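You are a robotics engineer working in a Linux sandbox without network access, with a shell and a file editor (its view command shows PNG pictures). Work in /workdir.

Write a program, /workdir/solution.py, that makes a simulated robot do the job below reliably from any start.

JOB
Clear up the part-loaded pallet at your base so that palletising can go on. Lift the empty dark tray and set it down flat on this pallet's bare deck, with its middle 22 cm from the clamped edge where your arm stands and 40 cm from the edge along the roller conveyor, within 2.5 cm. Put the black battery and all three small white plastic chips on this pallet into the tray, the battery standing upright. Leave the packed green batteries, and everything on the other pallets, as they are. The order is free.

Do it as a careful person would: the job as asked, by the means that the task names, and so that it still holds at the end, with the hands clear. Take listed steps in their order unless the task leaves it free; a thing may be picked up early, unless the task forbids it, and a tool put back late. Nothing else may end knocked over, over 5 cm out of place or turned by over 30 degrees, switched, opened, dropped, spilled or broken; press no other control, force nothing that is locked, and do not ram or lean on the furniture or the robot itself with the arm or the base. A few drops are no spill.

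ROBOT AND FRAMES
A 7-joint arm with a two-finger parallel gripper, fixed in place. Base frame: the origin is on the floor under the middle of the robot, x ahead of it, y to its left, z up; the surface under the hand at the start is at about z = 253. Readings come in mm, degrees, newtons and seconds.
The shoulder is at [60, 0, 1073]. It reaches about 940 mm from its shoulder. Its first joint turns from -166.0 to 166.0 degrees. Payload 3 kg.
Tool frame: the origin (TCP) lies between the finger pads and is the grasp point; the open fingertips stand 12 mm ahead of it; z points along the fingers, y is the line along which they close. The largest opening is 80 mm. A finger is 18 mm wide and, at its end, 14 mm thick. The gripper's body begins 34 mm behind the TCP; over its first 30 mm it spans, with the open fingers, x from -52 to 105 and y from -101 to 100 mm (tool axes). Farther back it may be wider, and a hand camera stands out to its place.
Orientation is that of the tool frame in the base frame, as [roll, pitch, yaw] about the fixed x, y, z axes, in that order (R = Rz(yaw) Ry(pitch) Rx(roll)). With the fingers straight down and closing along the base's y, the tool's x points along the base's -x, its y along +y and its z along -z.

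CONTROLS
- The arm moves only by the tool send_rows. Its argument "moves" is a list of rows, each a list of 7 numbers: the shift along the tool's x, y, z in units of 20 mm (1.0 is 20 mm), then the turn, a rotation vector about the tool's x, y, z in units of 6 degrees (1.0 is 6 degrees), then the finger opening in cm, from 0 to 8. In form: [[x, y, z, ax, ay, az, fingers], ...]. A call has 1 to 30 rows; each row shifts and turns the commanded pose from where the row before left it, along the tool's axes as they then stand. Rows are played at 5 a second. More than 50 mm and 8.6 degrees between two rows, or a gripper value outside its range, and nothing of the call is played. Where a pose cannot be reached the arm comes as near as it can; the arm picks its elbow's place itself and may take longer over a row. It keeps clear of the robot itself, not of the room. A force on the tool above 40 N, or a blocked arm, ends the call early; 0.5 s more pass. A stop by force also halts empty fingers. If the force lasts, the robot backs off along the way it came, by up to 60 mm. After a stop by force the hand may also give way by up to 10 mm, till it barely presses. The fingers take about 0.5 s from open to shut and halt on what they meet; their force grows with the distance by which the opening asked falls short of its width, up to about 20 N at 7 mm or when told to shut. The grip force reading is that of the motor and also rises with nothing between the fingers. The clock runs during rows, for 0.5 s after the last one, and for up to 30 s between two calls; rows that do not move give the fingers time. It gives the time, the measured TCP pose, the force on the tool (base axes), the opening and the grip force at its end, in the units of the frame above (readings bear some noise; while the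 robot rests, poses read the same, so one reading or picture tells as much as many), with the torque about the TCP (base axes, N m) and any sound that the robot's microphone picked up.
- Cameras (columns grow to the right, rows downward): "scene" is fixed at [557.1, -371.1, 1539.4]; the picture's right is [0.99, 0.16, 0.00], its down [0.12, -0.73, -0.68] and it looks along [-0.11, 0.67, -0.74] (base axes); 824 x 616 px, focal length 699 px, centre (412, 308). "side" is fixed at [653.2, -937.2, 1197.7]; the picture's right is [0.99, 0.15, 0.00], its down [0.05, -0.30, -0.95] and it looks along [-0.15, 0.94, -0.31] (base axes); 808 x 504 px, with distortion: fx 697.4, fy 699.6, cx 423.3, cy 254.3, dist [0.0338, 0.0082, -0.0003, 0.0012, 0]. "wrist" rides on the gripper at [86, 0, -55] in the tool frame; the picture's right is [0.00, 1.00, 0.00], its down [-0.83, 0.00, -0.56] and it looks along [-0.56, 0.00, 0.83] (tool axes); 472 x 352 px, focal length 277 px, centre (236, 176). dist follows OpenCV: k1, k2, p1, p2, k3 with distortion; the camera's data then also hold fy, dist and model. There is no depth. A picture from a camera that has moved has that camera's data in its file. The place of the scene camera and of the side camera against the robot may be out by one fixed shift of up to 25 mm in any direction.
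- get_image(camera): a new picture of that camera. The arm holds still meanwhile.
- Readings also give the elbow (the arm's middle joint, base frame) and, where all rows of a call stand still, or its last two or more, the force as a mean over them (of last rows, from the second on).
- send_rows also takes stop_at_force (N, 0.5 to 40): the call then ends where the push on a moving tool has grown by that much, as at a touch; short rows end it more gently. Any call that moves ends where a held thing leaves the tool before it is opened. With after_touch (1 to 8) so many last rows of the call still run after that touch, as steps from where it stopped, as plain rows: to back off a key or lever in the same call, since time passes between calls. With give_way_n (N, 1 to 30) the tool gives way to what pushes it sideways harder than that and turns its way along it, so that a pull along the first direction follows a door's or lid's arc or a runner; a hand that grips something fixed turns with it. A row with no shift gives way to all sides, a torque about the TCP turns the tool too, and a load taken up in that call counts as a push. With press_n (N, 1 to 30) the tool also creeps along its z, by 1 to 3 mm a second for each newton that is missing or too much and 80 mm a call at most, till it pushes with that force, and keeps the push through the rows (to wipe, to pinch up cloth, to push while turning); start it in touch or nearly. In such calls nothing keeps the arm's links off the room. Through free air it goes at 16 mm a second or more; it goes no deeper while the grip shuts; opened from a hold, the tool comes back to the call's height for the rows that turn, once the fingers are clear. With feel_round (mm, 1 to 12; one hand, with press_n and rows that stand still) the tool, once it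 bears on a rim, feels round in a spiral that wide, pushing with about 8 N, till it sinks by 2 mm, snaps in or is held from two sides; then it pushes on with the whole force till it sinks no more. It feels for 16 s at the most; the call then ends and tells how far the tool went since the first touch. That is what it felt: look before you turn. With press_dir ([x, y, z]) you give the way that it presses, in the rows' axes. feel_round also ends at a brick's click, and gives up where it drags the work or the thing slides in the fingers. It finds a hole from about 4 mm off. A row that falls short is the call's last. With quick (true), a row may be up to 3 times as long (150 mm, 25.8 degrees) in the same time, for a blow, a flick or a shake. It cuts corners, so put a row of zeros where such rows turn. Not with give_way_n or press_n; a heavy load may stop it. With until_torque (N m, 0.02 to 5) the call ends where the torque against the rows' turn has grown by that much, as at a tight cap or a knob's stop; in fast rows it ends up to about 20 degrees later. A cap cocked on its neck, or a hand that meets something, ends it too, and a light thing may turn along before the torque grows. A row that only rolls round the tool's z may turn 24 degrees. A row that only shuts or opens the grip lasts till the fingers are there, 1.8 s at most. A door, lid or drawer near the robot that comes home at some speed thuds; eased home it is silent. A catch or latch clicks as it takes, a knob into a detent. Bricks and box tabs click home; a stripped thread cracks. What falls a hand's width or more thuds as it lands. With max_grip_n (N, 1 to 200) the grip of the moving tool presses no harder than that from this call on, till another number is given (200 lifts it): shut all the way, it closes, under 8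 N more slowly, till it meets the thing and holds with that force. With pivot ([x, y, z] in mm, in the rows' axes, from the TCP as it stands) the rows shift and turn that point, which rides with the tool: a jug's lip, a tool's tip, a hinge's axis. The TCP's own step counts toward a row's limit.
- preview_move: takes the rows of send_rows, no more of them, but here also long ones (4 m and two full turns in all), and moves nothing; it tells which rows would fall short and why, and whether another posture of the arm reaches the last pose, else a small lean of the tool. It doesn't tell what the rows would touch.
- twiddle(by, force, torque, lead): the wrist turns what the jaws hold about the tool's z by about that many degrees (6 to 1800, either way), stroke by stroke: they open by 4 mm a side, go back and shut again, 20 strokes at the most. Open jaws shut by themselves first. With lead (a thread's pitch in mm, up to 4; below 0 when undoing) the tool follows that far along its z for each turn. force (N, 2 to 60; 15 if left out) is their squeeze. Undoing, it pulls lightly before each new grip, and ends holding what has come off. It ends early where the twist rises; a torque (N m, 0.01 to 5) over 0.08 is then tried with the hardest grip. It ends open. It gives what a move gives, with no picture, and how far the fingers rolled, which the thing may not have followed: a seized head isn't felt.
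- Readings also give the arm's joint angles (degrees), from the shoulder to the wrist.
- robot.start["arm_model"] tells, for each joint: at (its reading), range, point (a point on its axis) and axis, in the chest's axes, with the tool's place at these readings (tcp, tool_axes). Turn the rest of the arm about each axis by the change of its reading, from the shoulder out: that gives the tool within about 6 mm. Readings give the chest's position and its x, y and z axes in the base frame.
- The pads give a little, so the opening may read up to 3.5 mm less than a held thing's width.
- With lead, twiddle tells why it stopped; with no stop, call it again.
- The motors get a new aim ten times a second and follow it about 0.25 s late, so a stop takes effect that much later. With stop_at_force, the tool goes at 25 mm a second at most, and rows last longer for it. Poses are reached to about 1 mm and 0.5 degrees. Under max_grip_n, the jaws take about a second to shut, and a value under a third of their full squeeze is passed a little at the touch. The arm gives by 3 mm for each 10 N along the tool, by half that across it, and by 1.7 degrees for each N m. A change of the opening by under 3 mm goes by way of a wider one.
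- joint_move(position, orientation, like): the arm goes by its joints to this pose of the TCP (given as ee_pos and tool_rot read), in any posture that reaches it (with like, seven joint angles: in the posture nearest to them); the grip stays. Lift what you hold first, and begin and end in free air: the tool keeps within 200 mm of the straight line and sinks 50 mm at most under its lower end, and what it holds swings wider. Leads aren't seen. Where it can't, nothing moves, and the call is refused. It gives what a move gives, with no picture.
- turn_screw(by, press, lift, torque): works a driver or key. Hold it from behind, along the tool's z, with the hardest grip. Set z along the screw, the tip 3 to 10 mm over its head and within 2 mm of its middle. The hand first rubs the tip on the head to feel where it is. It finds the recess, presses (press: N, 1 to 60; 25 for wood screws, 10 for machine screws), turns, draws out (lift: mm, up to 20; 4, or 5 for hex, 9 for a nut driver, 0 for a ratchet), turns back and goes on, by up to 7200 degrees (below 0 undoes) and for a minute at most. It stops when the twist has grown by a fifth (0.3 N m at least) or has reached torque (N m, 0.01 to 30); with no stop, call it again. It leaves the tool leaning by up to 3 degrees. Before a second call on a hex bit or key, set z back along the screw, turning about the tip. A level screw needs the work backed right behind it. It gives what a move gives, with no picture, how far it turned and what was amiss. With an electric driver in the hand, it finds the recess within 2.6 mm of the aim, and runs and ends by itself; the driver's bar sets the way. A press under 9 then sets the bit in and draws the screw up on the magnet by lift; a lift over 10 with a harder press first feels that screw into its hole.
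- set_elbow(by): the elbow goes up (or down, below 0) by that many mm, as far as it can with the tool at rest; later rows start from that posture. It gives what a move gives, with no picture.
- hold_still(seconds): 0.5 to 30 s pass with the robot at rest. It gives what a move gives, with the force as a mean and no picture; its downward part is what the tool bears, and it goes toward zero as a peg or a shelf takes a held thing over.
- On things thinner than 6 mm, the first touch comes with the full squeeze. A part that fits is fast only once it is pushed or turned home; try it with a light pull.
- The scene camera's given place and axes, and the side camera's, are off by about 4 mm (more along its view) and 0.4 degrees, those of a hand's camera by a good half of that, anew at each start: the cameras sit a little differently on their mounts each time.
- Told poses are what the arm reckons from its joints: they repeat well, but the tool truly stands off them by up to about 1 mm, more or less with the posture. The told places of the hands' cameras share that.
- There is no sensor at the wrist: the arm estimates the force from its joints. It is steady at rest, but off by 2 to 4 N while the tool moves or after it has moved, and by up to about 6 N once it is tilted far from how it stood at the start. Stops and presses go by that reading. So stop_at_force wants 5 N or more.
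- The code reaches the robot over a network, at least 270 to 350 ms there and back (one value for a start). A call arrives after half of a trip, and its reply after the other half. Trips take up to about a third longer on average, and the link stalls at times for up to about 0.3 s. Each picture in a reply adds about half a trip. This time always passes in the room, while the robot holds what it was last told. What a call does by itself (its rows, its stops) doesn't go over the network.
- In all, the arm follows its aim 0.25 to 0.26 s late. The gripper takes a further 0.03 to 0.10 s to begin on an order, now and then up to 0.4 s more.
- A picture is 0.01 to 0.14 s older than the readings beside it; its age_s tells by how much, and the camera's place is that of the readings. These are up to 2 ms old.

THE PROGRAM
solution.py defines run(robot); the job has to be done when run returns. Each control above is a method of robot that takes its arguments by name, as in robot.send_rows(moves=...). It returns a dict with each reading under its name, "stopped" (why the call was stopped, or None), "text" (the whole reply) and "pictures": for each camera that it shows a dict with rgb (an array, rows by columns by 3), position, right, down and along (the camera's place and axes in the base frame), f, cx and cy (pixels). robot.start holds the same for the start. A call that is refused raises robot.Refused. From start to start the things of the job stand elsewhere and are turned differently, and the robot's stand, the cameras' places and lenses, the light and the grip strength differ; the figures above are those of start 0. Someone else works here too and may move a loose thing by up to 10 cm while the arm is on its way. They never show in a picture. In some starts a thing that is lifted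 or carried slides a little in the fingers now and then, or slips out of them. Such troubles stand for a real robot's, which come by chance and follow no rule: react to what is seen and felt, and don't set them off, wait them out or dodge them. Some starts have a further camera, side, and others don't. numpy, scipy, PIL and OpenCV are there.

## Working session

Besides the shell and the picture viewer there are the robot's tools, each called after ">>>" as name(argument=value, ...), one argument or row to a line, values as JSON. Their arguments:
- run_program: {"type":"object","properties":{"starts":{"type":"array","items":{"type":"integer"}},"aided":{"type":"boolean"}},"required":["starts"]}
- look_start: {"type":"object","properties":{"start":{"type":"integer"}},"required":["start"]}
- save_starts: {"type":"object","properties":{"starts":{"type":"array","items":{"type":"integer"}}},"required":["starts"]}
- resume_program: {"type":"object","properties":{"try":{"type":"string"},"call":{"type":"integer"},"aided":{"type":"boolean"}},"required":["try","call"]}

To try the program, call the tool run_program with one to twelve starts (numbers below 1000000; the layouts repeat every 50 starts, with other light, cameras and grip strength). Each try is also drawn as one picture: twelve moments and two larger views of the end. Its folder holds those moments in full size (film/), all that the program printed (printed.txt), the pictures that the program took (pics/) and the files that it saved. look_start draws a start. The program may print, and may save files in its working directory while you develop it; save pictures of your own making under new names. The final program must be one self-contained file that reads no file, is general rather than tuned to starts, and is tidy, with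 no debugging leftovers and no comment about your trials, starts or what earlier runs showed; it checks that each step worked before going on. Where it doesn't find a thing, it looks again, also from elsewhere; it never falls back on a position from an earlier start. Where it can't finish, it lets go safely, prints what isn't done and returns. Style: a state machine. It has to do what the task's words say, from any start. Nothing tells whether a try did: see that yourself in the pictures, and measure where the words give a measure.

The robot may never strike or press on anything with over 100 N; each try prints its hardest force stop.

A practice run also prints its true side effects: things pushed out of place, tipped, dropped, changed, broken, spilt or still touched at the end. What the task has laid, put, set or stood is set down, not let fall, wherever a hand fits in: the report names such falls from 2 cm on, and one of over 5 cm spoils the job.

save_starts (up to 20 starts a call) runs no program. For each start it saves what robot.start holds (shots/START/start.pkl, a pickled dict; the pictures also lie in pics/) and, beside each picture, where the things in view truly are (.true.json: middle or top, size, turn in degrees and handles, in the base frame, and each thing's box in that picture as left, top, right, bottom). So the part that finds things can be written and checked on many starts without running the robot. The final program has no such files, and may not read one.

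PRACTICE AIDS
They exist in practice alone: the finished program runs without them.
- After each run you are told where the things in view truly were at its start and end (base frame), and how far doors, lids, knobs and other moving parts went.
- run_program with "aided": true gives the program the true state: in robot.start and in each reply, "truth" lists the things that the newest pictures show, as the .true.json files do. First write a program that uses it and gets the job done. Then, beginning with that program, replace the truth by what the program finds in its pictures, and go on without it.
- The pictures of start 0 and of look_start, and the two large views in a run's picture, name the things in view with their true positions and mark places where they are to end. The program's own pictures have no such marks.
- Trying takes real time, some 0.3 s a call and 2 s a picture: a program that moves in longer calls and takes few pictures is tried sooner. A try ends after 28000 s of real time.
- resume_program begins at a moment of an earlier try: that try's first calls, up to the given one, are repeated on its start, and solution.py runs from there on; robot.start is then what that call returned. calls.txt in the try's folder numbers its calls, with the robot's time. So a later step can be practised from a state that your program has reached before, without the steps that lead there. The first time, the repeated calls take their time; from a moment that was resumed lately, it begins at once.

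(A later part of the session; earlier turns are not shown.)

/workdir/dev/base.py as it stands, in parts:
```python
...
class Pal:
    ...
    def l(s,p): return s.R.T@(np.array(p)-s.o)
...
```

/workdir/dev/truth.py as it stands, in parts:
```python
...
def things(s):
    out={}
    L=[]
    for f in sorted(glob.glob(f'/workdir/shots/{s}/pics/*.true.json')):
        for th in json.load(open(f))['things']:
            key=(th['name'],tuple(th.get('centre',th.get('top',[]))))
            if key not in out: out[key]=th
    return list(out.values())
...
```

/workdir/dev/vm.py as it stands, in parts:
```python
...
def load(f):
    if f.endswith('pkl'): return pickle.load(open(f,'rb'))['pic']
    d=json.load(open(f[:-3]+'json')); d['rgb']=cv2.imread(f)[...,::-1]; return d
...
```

```bash
cd /workdir; cat > dev/lay.py <<'E'
import sys,pickle; sys.path.insert(0,'/workdir/dev')
from truth import things
from base import Pal
import numpy as np
for s in range(38):
    ths=things(s); P=Pal(ths)
    r=f'{s:2d} y{P.yaw:.0f} base{P.l([0,0,0])[:2].round().astype(int)} '
    for t in ths:
        if t['name']=='battery': r+=f"B{P.l(t['centre'])[:2].round().astype(int)}{(t['yaw']-P.yaw+90)%180-90:.0f} "
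    for t in ths:
        if t['name']=='plastic chip': r+=f"c{P.l(t['centre'])[:2].round().astype(int)} "
    print(r)
E
python3 dev/lay.py; python3 -c "
import pickle
d=pickle.load(open('shots/0/start.pkl','rb')); print(d.keys()); print(d['arm_model'])"
```

```text
 0 y45 base[-300  630] B[111 649]-83 c[ 42 584] c[172 234] c[201 984] 
 1 y45 base[-300  630] B[183 827]-26 c[337 891] c[174 258] c[ 86 832] 
 2 y45 base[-350  630] B[ 93 920]-54 c[176 630] c[138 410] c[182 910] 
 3 y45 base[-300  730] B[188 883]70 c[196 478] c[195 395] c[299 799] 
 4 y45 base[-300  730] B[163 906]-24 c[230 560] c[223 470] c[270 910] 
 5 y45 base[-300  580] B[132 881]-8 c[ 39 769] c[136 138] c[149 967] 
 6 y45 base[-300  630] B[108 633]28 c[261 482] c[ 56 301] c[331 897] 
 7 y0 base[-300  630] B[177 756]-40 c[256 581] c[233 333] c[ 55 971] 
 8 y45 base[-350  630] B[ 70 648]-37 c[240 705] c[114 237] c[211 982] 
 9 y45 base[-301  680] B[183 823]-75 c[253 897] c[221 398] c[340 793] 
10 y45 base[-300  681] B[ 44 748]35 c[316 500] c[256 310] c[294 791] 
11 y45 base[-300  780] B[ 52 809]-82 c[ 33 698] c[260 299] c[379 914] 
12 y45 base[-300  681] B[181 821]61 c[320 753] c[160 355] c[263 955] 
13 y0 base[-300  630] B[326 785]9 c[150 640] c[ 23 378] c[225 909] 
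14 y45 base[-300  681] B[ 87 763]-68 c[313 816] c[182 140] c[239 770] 
15 y45 base[-301  680] B[239 785]-30 c[ 76 531] c[150 316] c[336 915] 
16 y45 base[-300  580] B[300 855]-23 c[287 628] c[ 45 217] c[103 972] 
17 y45 base[-301  680] B[ 99 709]80 c[324 526] c[225 471] c[143 891] 
18 y45 base[-301  680] B[221 596]81 c[348 714] c[ 68 524] c[107 903] 
19 y0 base[-300  630] B[148 888]75 c[ 62 507] c[ 79 290] c[261 872] 
20 y45 base[-300  681] B[294 863]-85 c[224 603] c[226 416] c[228 892] 
21 y45 base[-300  630] B[111 702]75 c[193 779] c[ 58 424] c[122 906] 
22 y0 base[-300  680] B[129 675]-34 c[157 570] c[114 298] c[ 88 905] 
23 y45 base[-350  680] B[208 771]-4 c[172 487] c[ 58 399] c[180 941] 
24 y45 base[-300  630] B[168 649]72 c[310 555] c[129 469] c[277 845] 
25 y45 base[-350  630] B[283 791]-77 c[358 627] c[228 183] c[ 74 975] 
26 y45 base[-301  680] B[172 838]40 c[114 575] c[ 73 293] c[148 965] 
27 y45 base[-300  630] B[155 889]-67 c[259 663] c[183 444] c[341 743] 
28 y45 base[-301  680] B[341 804]-66 c[350 582] c[123 159] c[241 790] 
29 y0 base[-300  630] B[300 854]-54 c[208 631] c[160 256] c[176 929] 
30 y45 base[-300  630] B[169 814]47 c[115 657] c[ 51 275] c[274 880] 
31 y45 base[-300  681] B[168 679]-46 c[235 792] c[138 452] c[356 982] 
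32 y45 base[-300  730] B[183 611]-52 c[ 90 521] c[250 347] c[362 958] 
33 y45 base[-350  680] B[276 637]-22 c[ 27 863] c[ 54 486] c[338 842] 
34 y0 base[-300  630] B[101 790]62 c[197 524] c[66 99] c[278 981] 
35 y0 base[-300  630] B[131 632]-37 c[127 873] c[ 96 178] c[158 773] 
36 y45 base[-301  680] B[149 608]-5 c[359 832] c[ 39 399] c[128 781] 
37 y0 base[-300  630] B[ 45 754]-90 c[246 705] c[287 349] c[257 978] 
dict_keys(['stopped', 'text', 'clock', 'ee_pos', 'tool_rot', 'force', 'wrist_torque', 'gripper_width', 'finger_force', 'joint angles', 'elbow', 'chest position', 'chest axes', 'pictures', 'arm_model'])
{'at': [36.29, -13.54, 0.83, 145.2, 0.25, 48.34, 36.92], 'range': [[-164.0, 164.0], [-99.0, 99.0], [-164.0, 164.0], [6.0, 174.0], [-164.0, 164.0], [-33.0, 179.0], [-209.0, 119.0]], 'point': [[60.0, 0.0, 0.0], [60.0, 0.0, 0.0], [0.4, -43.8, 307.2], [64.3, 4.6, 326.5], [337.3, 210.2, 132.9], [337.3, 210.2, 132.9], [407.6, 263.1, 25.9]], 'axis': [[0.0, 0.0, 1.0], [-0.5919, 0.806, 0.0], [-0.1887, -0.1386, 0.9722], [-0.6031, 0.7976, -0.0034], [0.5973, 0.4488, -0.6647], [-0.6008, 0.7994, -0.0002], [0.0001, -0.0001, -1.0]], 'slides': [False, False, False, False, False, False, False], 'tcp': [407.6, 263.1, -74.1], 'tool_axes': [[-1.0, -0.0002, -0.0001], [-0.0002, 1.0, -0.0001], [0.0001, -0.0001, -1.0]]}
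```

```bash
cd /workdir; ls runs/006_start4 runs/006_start4/pics runs/005_start0| head -80; for s in 1 4; do cat runs/006_start$s/*.txt | grep -v "^ *$" | cut -c1-220 | tail -32; done
```

```text
runs/005_start0:
10_wrist.pkl
11_side.pkl
12_side.pkl
13_wrist.pkl
14_scene.pkl
1_side.pkl
2_side.pkl
3_side.pkl
4_wrist.pkl
5_side.pkl
6_side.pkl
7_wrist.pkl
8_side.pkl
9_side.pkl
calls.txt
film
film.png
pics
printed.txt
solution.py

runs/006_start4:
10_wrist.pkl
11_wrist.pkl
13_wrist.pkl
14_wrist.pkl
15_wrist.pkl
16_wrist.pkl
17_wrist.pkl
18_wrist.pkl
19_wrist.pkl
6_wrist.pkl
9_wrist.pkl
b1_wrist.pkl
b2_wrist.pkl
c1_wrist.pkl
c2_wrist.pkl
calls.txt
film
film.png
log.txt
pics
printed.txt
s1_wrist.pkl
s2_wrist.pkl
s3_wrist.pkl
solution.py
t1_wrist.pkl

runs/006_start4/pics:
000_scene.json
000_scene.png
000_side.json
000_side.png
000_wrist.json
000_wrist.png
002_wrist.json
002_wrist.png
005_wrist.json
005_wrist.png
007_wrist.json
007_wrist.png
011_wrist.json
011_wrist.png
017_wrist.json
017_wrist.png
018_wrist.json
018_wrist.png
025_wrist.json
025_wrist.png
027_wrist.json
027_wrist.png
032_wrist.json
032_wrist.png
035_wrist.json
035_wrist.png
037_wrist.json
037_wrist.png
042_wrist.json
joint angles: [5.1, 52.3, 1.6, 116.7, -5.0, 11.1, -4.7]
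elbow: [359.1, 29.0, 1200.8]
joints allow a turn about the tool's z of: [170.0, -240.0]
lifted t 22.7 p [597.7, 71.2, 648.6] [180.0, -0.3, -163.8] F [0.9, 0.8, -1.9] T [-0.09, 0.1, 0.01] w 16.3 43.8 q [5.4, 49.8, 1.4, 118.1, -5.3, 12.4, -4.8] None []
   TRUE plastic chip [337.1 890.6 622. ] yaw -68.0 tilt 0 [620.0, 624.0] [29.0, 18.0, 4.0]
   TRUE plastic chip [173. 257. 638.] yaw -30.0 tilt 2 [636.0, 640.0] [26.0, 18.0, 4.0]
   TRUE plastic chip [ 86.1 831.9 622. ] yaw -43.0 tilt 0 [620.0, 624.0] [29.0, 18.0, 4.0]
over t 34.7 p [201.9, 481.0, 750.2] [179.6, -0.2, -161.0] F [0.4, 0.3, 0.2] T [0.08, 0.05, 0.16] w 79.9 0.0 q [59.8, 31.0, 10.8, 133.7, -18.4, 16.4, 67.8] None []
down t 38.7 p [201.7, 481.1, 687.3] [-179.8, 0.1, -161.0] F [0.1, 1.1, -0.5] T [0.0, -0.04, 0.16] w 79.9 0.1 q [64.6, 41.1, 5.6, 129.0, -20.9, 10.9, 70.4] None []
shut t 40.7 p [201.9, 480.9, 687.6] [-179.9, 0.1, -161.0] F [0.7, 3.4, -0.7] T [-0.17, -0.11, 0.1] w 64.9 44.4 q [64.6, 41.0, 5.6, 129.1, -20.9, 10.8, 70.3] None []
lifted t 43.2 p [201.5, 481.2, 702.1] [-179.8, 0.1, -161.0] F [-0.9, 0.3, -15.5] T [0.03, -0.1, 0.08] w 64.9 43.9 q [63.9, 38.6, 6.4, 130.2, -20.4, 12.2, 69.9] None []
   TRUE battery [182.9 826.9 682. ] yaw -26.0 tilt 0 [635.0, 729.0] [103.0, 65.0, 94.0]
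held t 52.5 p [201.5, 481.2, 702.1] [-179.8, 0.1, -161.0] F [-0.4, 0.4, -15.5] T [0.03, -0.01, 0.09] w 64.9 44.1 q [63.9, 38.6, 6.4, 130.2, -20.4, 12.2, 69.9] None []
   TRUE battery [182.9 826.9 682. ] yaw -26.0 tilt 0 [635.0, 729.0] [103.0, 65.0, 94.0]
set t 56.0 p [202.0, 481.7, 687.4] [180.0, -0.1, -160.9] F [-0.2, 1.1, -15.3] T [-0.04, 0.03, 0.1] w 64.9 44.0 q [64.3, 41.0, 5.8, 129.0, -20.5, 10.8, 69.8] stopped in row 11: the force on the tool changed by as much as 
   TRUE battery [182.9 826.9 667. ] yaw -26.0 tilt 0 [620.0, 714.0] [103.0, 65.0, 94.0]
open t 58.4 p [201.6, 480.9, 687.6] [-180.0, -0.1, -161.0] F [-0.2, 1.5, -0.3] T [-0.08, 0.0, 0.1] w 79.9 0.1 q [64.4, 41.0, 5.8, 129.1, -20.5, 10.8, 69.9] None []
down t 65.9 p [575.4, 434.5, 724.3] [179.6, 0.3, 135.0] F [-1.0, 1.0, -1.3] T [-0.07, -0.12, 0.09] w 50.0 0.1 q [41.8, 52.2, -1.8, 93.5, 2.1, 33.9, 84.0] None []
shut t 68.1 p [575.3, 434.3, 724.4] [179.9, 0.3, 134.9] F [-1.2, 0.5, -0.9] T [-0.03, 0.04, 0.05] w 3.1 43.9 q [41.8, 52.2, -1.8, 93.4, 2.1, 34.3, 84.1] None []
lift t 74.2 p [574.2, 432.9, 900.1] [179.8, 0.0, 135.0] F [-0.1, 1.3, -7.3] T [-0.76, 0.55, 0.04] w 3.4 44.4 q [42.2, 32.4, -2.4, 98.5, 1.7, 49.0, 84.1] None []
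   TRUE dark tray [560.5 529.9 899. ] yaw -90.0 tilt 3 [866.0, 932.0] [416.0, 310.0, 50.0]
lift t 78.5 p [574.7, 433.9, 950.0] [179.8, 0.0, 135.0] F [-0.6, 0.7, -6.9] T [-0.56, 0.45, 0.07] w 3.4 43.5 q [42.3, 28.5, -2.5, 96.8, 1.4, 54.5, 84.3] None []
   TRUE dark tray [561.9 529.9 948. ] yaw -90.0 tilt 3 [915.0, 982.0] [416.0, 310.0, 50.0]
moved t 85.5 p [575.0, 433.7, 949.8] [179.6, 0.1, 135.1] F [-1.1, 0.8, -5.9] T [-0.61, 0.32, 0.15] w 3.7 44.0 q [41.9, 28.5, -2.0, 97.0, 1.2, 54.2, 84.3] None []
   TRUE dark tray [561.9 529.9 948. ] yaw -90.0 tilt 3 [915.0, 981.0] [416.0, 310.0, 50.0]
low t 89.2 p [574.9, 434.1, 860.6] [-179.8, 0.2, 135.0] F [-1.4, 0.6, -4.6] T [-0.63, 0.4, 0.16] w 3.7 44.0 q [41.8, 36.5, -1.9, 98.0, 1.3, 45.8, 84.4] None []
   TRUE dark tray [561.9 529.9 857. ] yaw -90.0 tilt 4 [822.0, 892.0] [416.0, 310.0, 50.0]
low t 93.8 p [553.9, 413.5, 789.9] [-179.8, -0.1, 135.0] F [0.3, 1.6, -6.0] T [-0.69, 0.61, 0.32] w 3.7 43.5 q [41.4, 40.1, -1.6, 104.4, 1.8, 35.7, 83.7] None []
   TRUE dark tray [532.2 529.9 786. ] yaw -90.0 tilt 3 [751.0, 822.0] [416.0, 310.0, 50.0]
low t 98.0 p [551.3, 410.1, 724.6] [179.5, 0.2, 135.0] F [-0.8, 0.5, -4.7] T [-0.49, 0.07, 0.29] w 3.1 44.2 q [41.5, 47.7, -1.6, 102.8, 2.1, 29.0, 83.5] None []
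   TRUE dark tray [528.  529.9 730. ] yaw -90.0 tilt 0 [705.0, 755.0] [416.0, 310.0, 50.0]
   TRUE dark tray [528.7 529.2 730. ] yaw -90.0 tilt 0 [705.0, 755.0] [416.0, 310.0, 50.0]
joint angles: [20.5, 51.3, 0.1, 119.7, 0.0, 9.0, -24.5]
elbow: [339.0, 104.0, 1206.0]
joints allow a turn about the tool's z of: [190.0, -230.0]
lifted t 24.9 p [553.8, 185.5, 647.7] [179.9, 0.0, -135.0] F [-0.5, -0.9, -0.6] T [0.06, -0.18, 0.07] w 16.5 31.8 q [20.4, 48.9, 0.1, 121.2, 0.0, 9.9, -24.5] None []
   TRUE plastic chip [230.3 560.3 622. ] yaw 60.0 tilt 0 [620.0, 624.0] [29.0, 18.0, 4.0]
   TRUE plastic chip [223.2 469.8 638. ] yaw 0.0 tilt 1 [635.0, 640.0] [26.0, 18.0, 4.0]
   TRUE plastic chip [269.9 909.7 622. ] yaw 81.0 tilt 0 [620.0, 624.0] [29.0, 18.0, 4.0]
over t 36.3 p [203.3, 452.7, 750.5] [-179.9, 0.1, -158.6] F [-1.4, -0.9, 0.9] T [0.05, -0.25, 0.0] w 79.5 0.0 q [68.9, 28.0, 2.5, 139.1, -5.8, 13.0, 55.5] None []
down t 40.2 p [203.2, 452.2, 687.9] [-179.9, 0.1, -159.2] F [0.4, 0.0, 2.1] T [0.04, -0.05, 0.16] w 79.5 0.2 q [70.4, 38.9, 0.9, 134.8, -6.1, 6.4, 56.4] None []
shut t 42.2 p [203.1, 452.2, 687.4] [-179.9, 0.1, -159.1] F [1.1, -1.8, 5.6] T [-0.59, 0.1, 0.38] w 65.0 33.8 q [70.5, 38.9, 0.9, 134.8, -6.2, 6.4, 56.4] None []
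lifted t 44.6 p [202.9, 452.1, 702.3] [179.9, -0.3, -159.1] F [0.1, -1.4, -14.2] T [0.11, -0.15, -0.08] w 65.0 34.4 q [69.4, 36.3, 1.8, 136.0, -5.9, 7.8, 55.8] None []
   TRUE battery [163.1 906.1 682. ] yaw -204.0 tilt 0 [635.0, 730.0] [103.0, 65.0, 94.0]
held t 53.9 p [203.0, 452.2, 702.3] [179.9, -0.3, -159.1] F [-0.6, -1.2, -14.1] T [0.09, -0.17, -0.02] w 65.0 34.1 q [69.4, 36.3, 1.8, 136.0, -5.9, 7.8, 55.8] None []
   TRUE battery [163.1 906.1 682. ] yaw -204.0 tilt 0 [635.0, 729.0] [103.0, 65.0, 94.0]
set t 57.4 p [203.3, 452.6, 687.3] [179.9, -0.2, -159.1] F [0.9, 1.1, -13.6] T [-0.06, 0.0, 0.09] w 65.0 33.7 q [69.8, 38.9, 1.4, 134.7, -5.9, 6.5, 55.9] stopped in row 10: the force on the tool changed by as much as was
   TRUE battery [163.8 906.8 667. ] yaw -204.0 tilt 0 [620.0, 714.0] [103.0, 65.0, 94.0]
open t 59.7 p [202.8, 452.1, 687.3] [179.8, -0.1, -159.1] F [0.9, 0.4, -0.5] T [-0.04, 0.06, 0.11] w 80.0 0.1 q [69.9, 38.9, 1.3, 134.9, -5.9, 6.2, 56.0] None []
down t 67.6 p [645.9, 362.8, 724.2] [-179.9, 0.3, 134.9] F [0.3, -0.1, 1.1] T [-0.02, -0.09, 0.13] w 49.9 0.1 q [40.3, 55.1, -9.6, 88.5, 12.5, 37.4, 69.9] None []
shut t 69.9 p [645.7, 362.7, 724.2] [180.0, 0.3, 135.0] F [-0.7, -0.9, 0.9] T [0.06, -0.08, 0.18] w 2.9 33.8 q [40.3, 55.1, -9.6, 88.6, 12.5, 37.3, 69.8] None []
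lift t 75.9 p [645.0, 362.0, 900.0] [179.9, 0.1, 135.0] F [-0.5, -0.2, -4.7] T [-0.52, 0.5, 0.05] w 6.7 34.1 q [43.7, 35.9, -14.1, 93.8, 10.5, 51.4, 70.7] None []
   TRUE dark tray [559.1 529.9 873. ] yaw -90.0 tilt 13 [814.0, 931.0] [416.0, 310.0, 50.0]
lift t 79.4 p [645.0, 362.6, 949.9] [179.9, 0.1, 135.0] F [-0.5, -0.5, -7.3] T [-0.55, 0.53, 0.07] w 7.0 33.9 q [44.0, 32.1, -14.7, 92.2, 9.2, 56.7, 71.4] None []
   TRUE dark tray [559.1 529.9 921. ] yaw -90.0 tilt 13 [861.0, 981.0] [416.0, 310.0, 50.0]
moved t 86.5 p [645.4, 362.7, 949.9] [179.8, 0.1, 135.0] F [0.1, -0.2, -5.1] T [-0.51, 0.43, 0.04] w 7.0 33.8 q [43.4, 32.0, -13.9, 92.3, 8.7, 56.6, 71.8] None []
   TRUE dark tray [559.1 529.9 920. ] yaw -90.0 tilt 14 [858.0, 981.0] [416.0, 310.0, 50.0]
low t 90.2 p [646.1, 362.2, 859.8] [-179.7, 0.1, 134.9] F [-0.4, -0.6, -4.3] T [-0.53, 0.43, -0.03] w 7.2 33.7 q [42.3, 39.8, -12.3, 93.3, 10.3, 48.2, 70.8] None []
   TRUE dark tray [558.4 529.2 827. ] yaw -90.0 tilt 15 [764.0, 891.0] [416.0, 310.0, 50.0]
low t 94.7 p [626.3, 342.9, 789.0] [179.7, -0.1, 135.0] F [-0.2, 1.1, -3.6] T [-0.7, 0.12, 0.07] w 6.7 33.8 q [42.6, 43.3, -12.3, 99.9, 13.9, 38.0, 67.5] None []
   TRUE dark tray [532.2 529.9 762. ] yaw -90.0 tilt 12 [704.0, 821.0] [416.0, 310.0, 50.0]
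low t 98.9 p [622.7, 339.9, 725.4] [179.8, -0.3, 135.4] F [0.2, 1.1, -3.0] T [-0.03, 0.52, 0.06] w 2.9 33.9 q [41.1, 50.7, -10.4, 97.6, 15.4, 33.0, 66.1] None []
   TRUE dark tray [528.7 530.6 730. ] yaw -90.0 tilt 0 [705.0, 755.0] [416.0, 310.0, 50.0]
   TRUE dark tray [528.7 530.6 730. ] yaw -90.0 tilt 0 [705.0, 755.0] [416.0, 310.0, 50.0]
```

```bash
cd /workdir; cat dev/pm.py dev/mont.py dev/vm.py; python3 dev/mont.py pics/m.png 3 1 $(ls runs/006_start4/pics/*wrist.png | head -9)
```

```text
import sys, pickle, cv2, numpy as np
out=sys.argv[1]; cols=int(sys.argv[2]); sc=float(sys.argv[3]); fs=sys.argv[4:]
ims=[]
for f in fs:
    d=pickle.load(open(f,'rb')); i=np.ascontiguousarray(d['pic']['rgb'][...,::-1])
    i=cv2.resize(i,(int(472*sc),int(352*sc)),interpolation=cv2.INTER_CUBIC if sc>1 else cv2.INTER_AREA)
    ims.append(cv2.putText(i,f[5:-4],(4,12),0,0.4,(0,255,255),1))
while len(ims)%cols: ims.append(np.zeros_like(ims[0]))
cv2.imwrite(out,np.vstack([np.hstack(ims[i:i+cols]) for i in range(0,len(ims),cols)]))
import sys, cv2, numpy as np
out=sys.argv[1]; cols=int(sys.argv[2]); sc=float(sys.argv[3]); fs=sys.argv[4:]
ims=[cv2.imread(f) for f in fs]
h,w=ims[0].shape[:2]; w=int(w*sc); h=int(h*sc)
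ims=[cv2.putText(cv2.resize(i,(w,h),interpolation=cv2.INTER_CUBIC if sc>1 else cv2.INTER_AREA),f.split('/')[-1][:-4],(4,14),0,0.5,(0,255,255),1) for i,f in zip(ims,fs)]
while len(ims)%cols: ims.append(np.zeros_like(ims[0]))
cv2.imwrite(out,np.vstack([np.hstack(ims[i:i+cols]) for i in range(0,len(ims),cols)]))
import sys,time,pickle,glob,json; sys.path.insert(0,'/workdir/dev')
exec(open('/workdir/src/1_geometry.py').read()+open('/workdir/src/2_vision.py').read())
def load(f):
    if f.endswith('pkl'): return pickle.load(open(f,'rb'))['pic']
    d=json.load(open(f[:-3]+'json')); d['rgb']=cv2.imread(f)[...,::-1]; return d
if __name__=='__main__':
    ims=[]
    for f in sys.argv[1:]:
        p=load(f); v=View(p,80)
        m=np.stack([v.white*255+v.dark*120,v.green*160+v.white*255,v.white*255],-1)*(0.5+0.5*v.seen[...,None])
        ims.append(np.vstack([p['rgb'],m.clip(0,255).astype('u1')]))
    while len(ims)%4: ims.append(ims[0]*0)
    cv2.imwrite('/workdir/pics/a.png',cv2.resize(np.vstack([np.hstack(ims[i:i+4]) for i in range(0,len(ims),4)])[...,::-1],None,fx=.85,fy=.85,interpolation=cv2.INTER_AREA))
```

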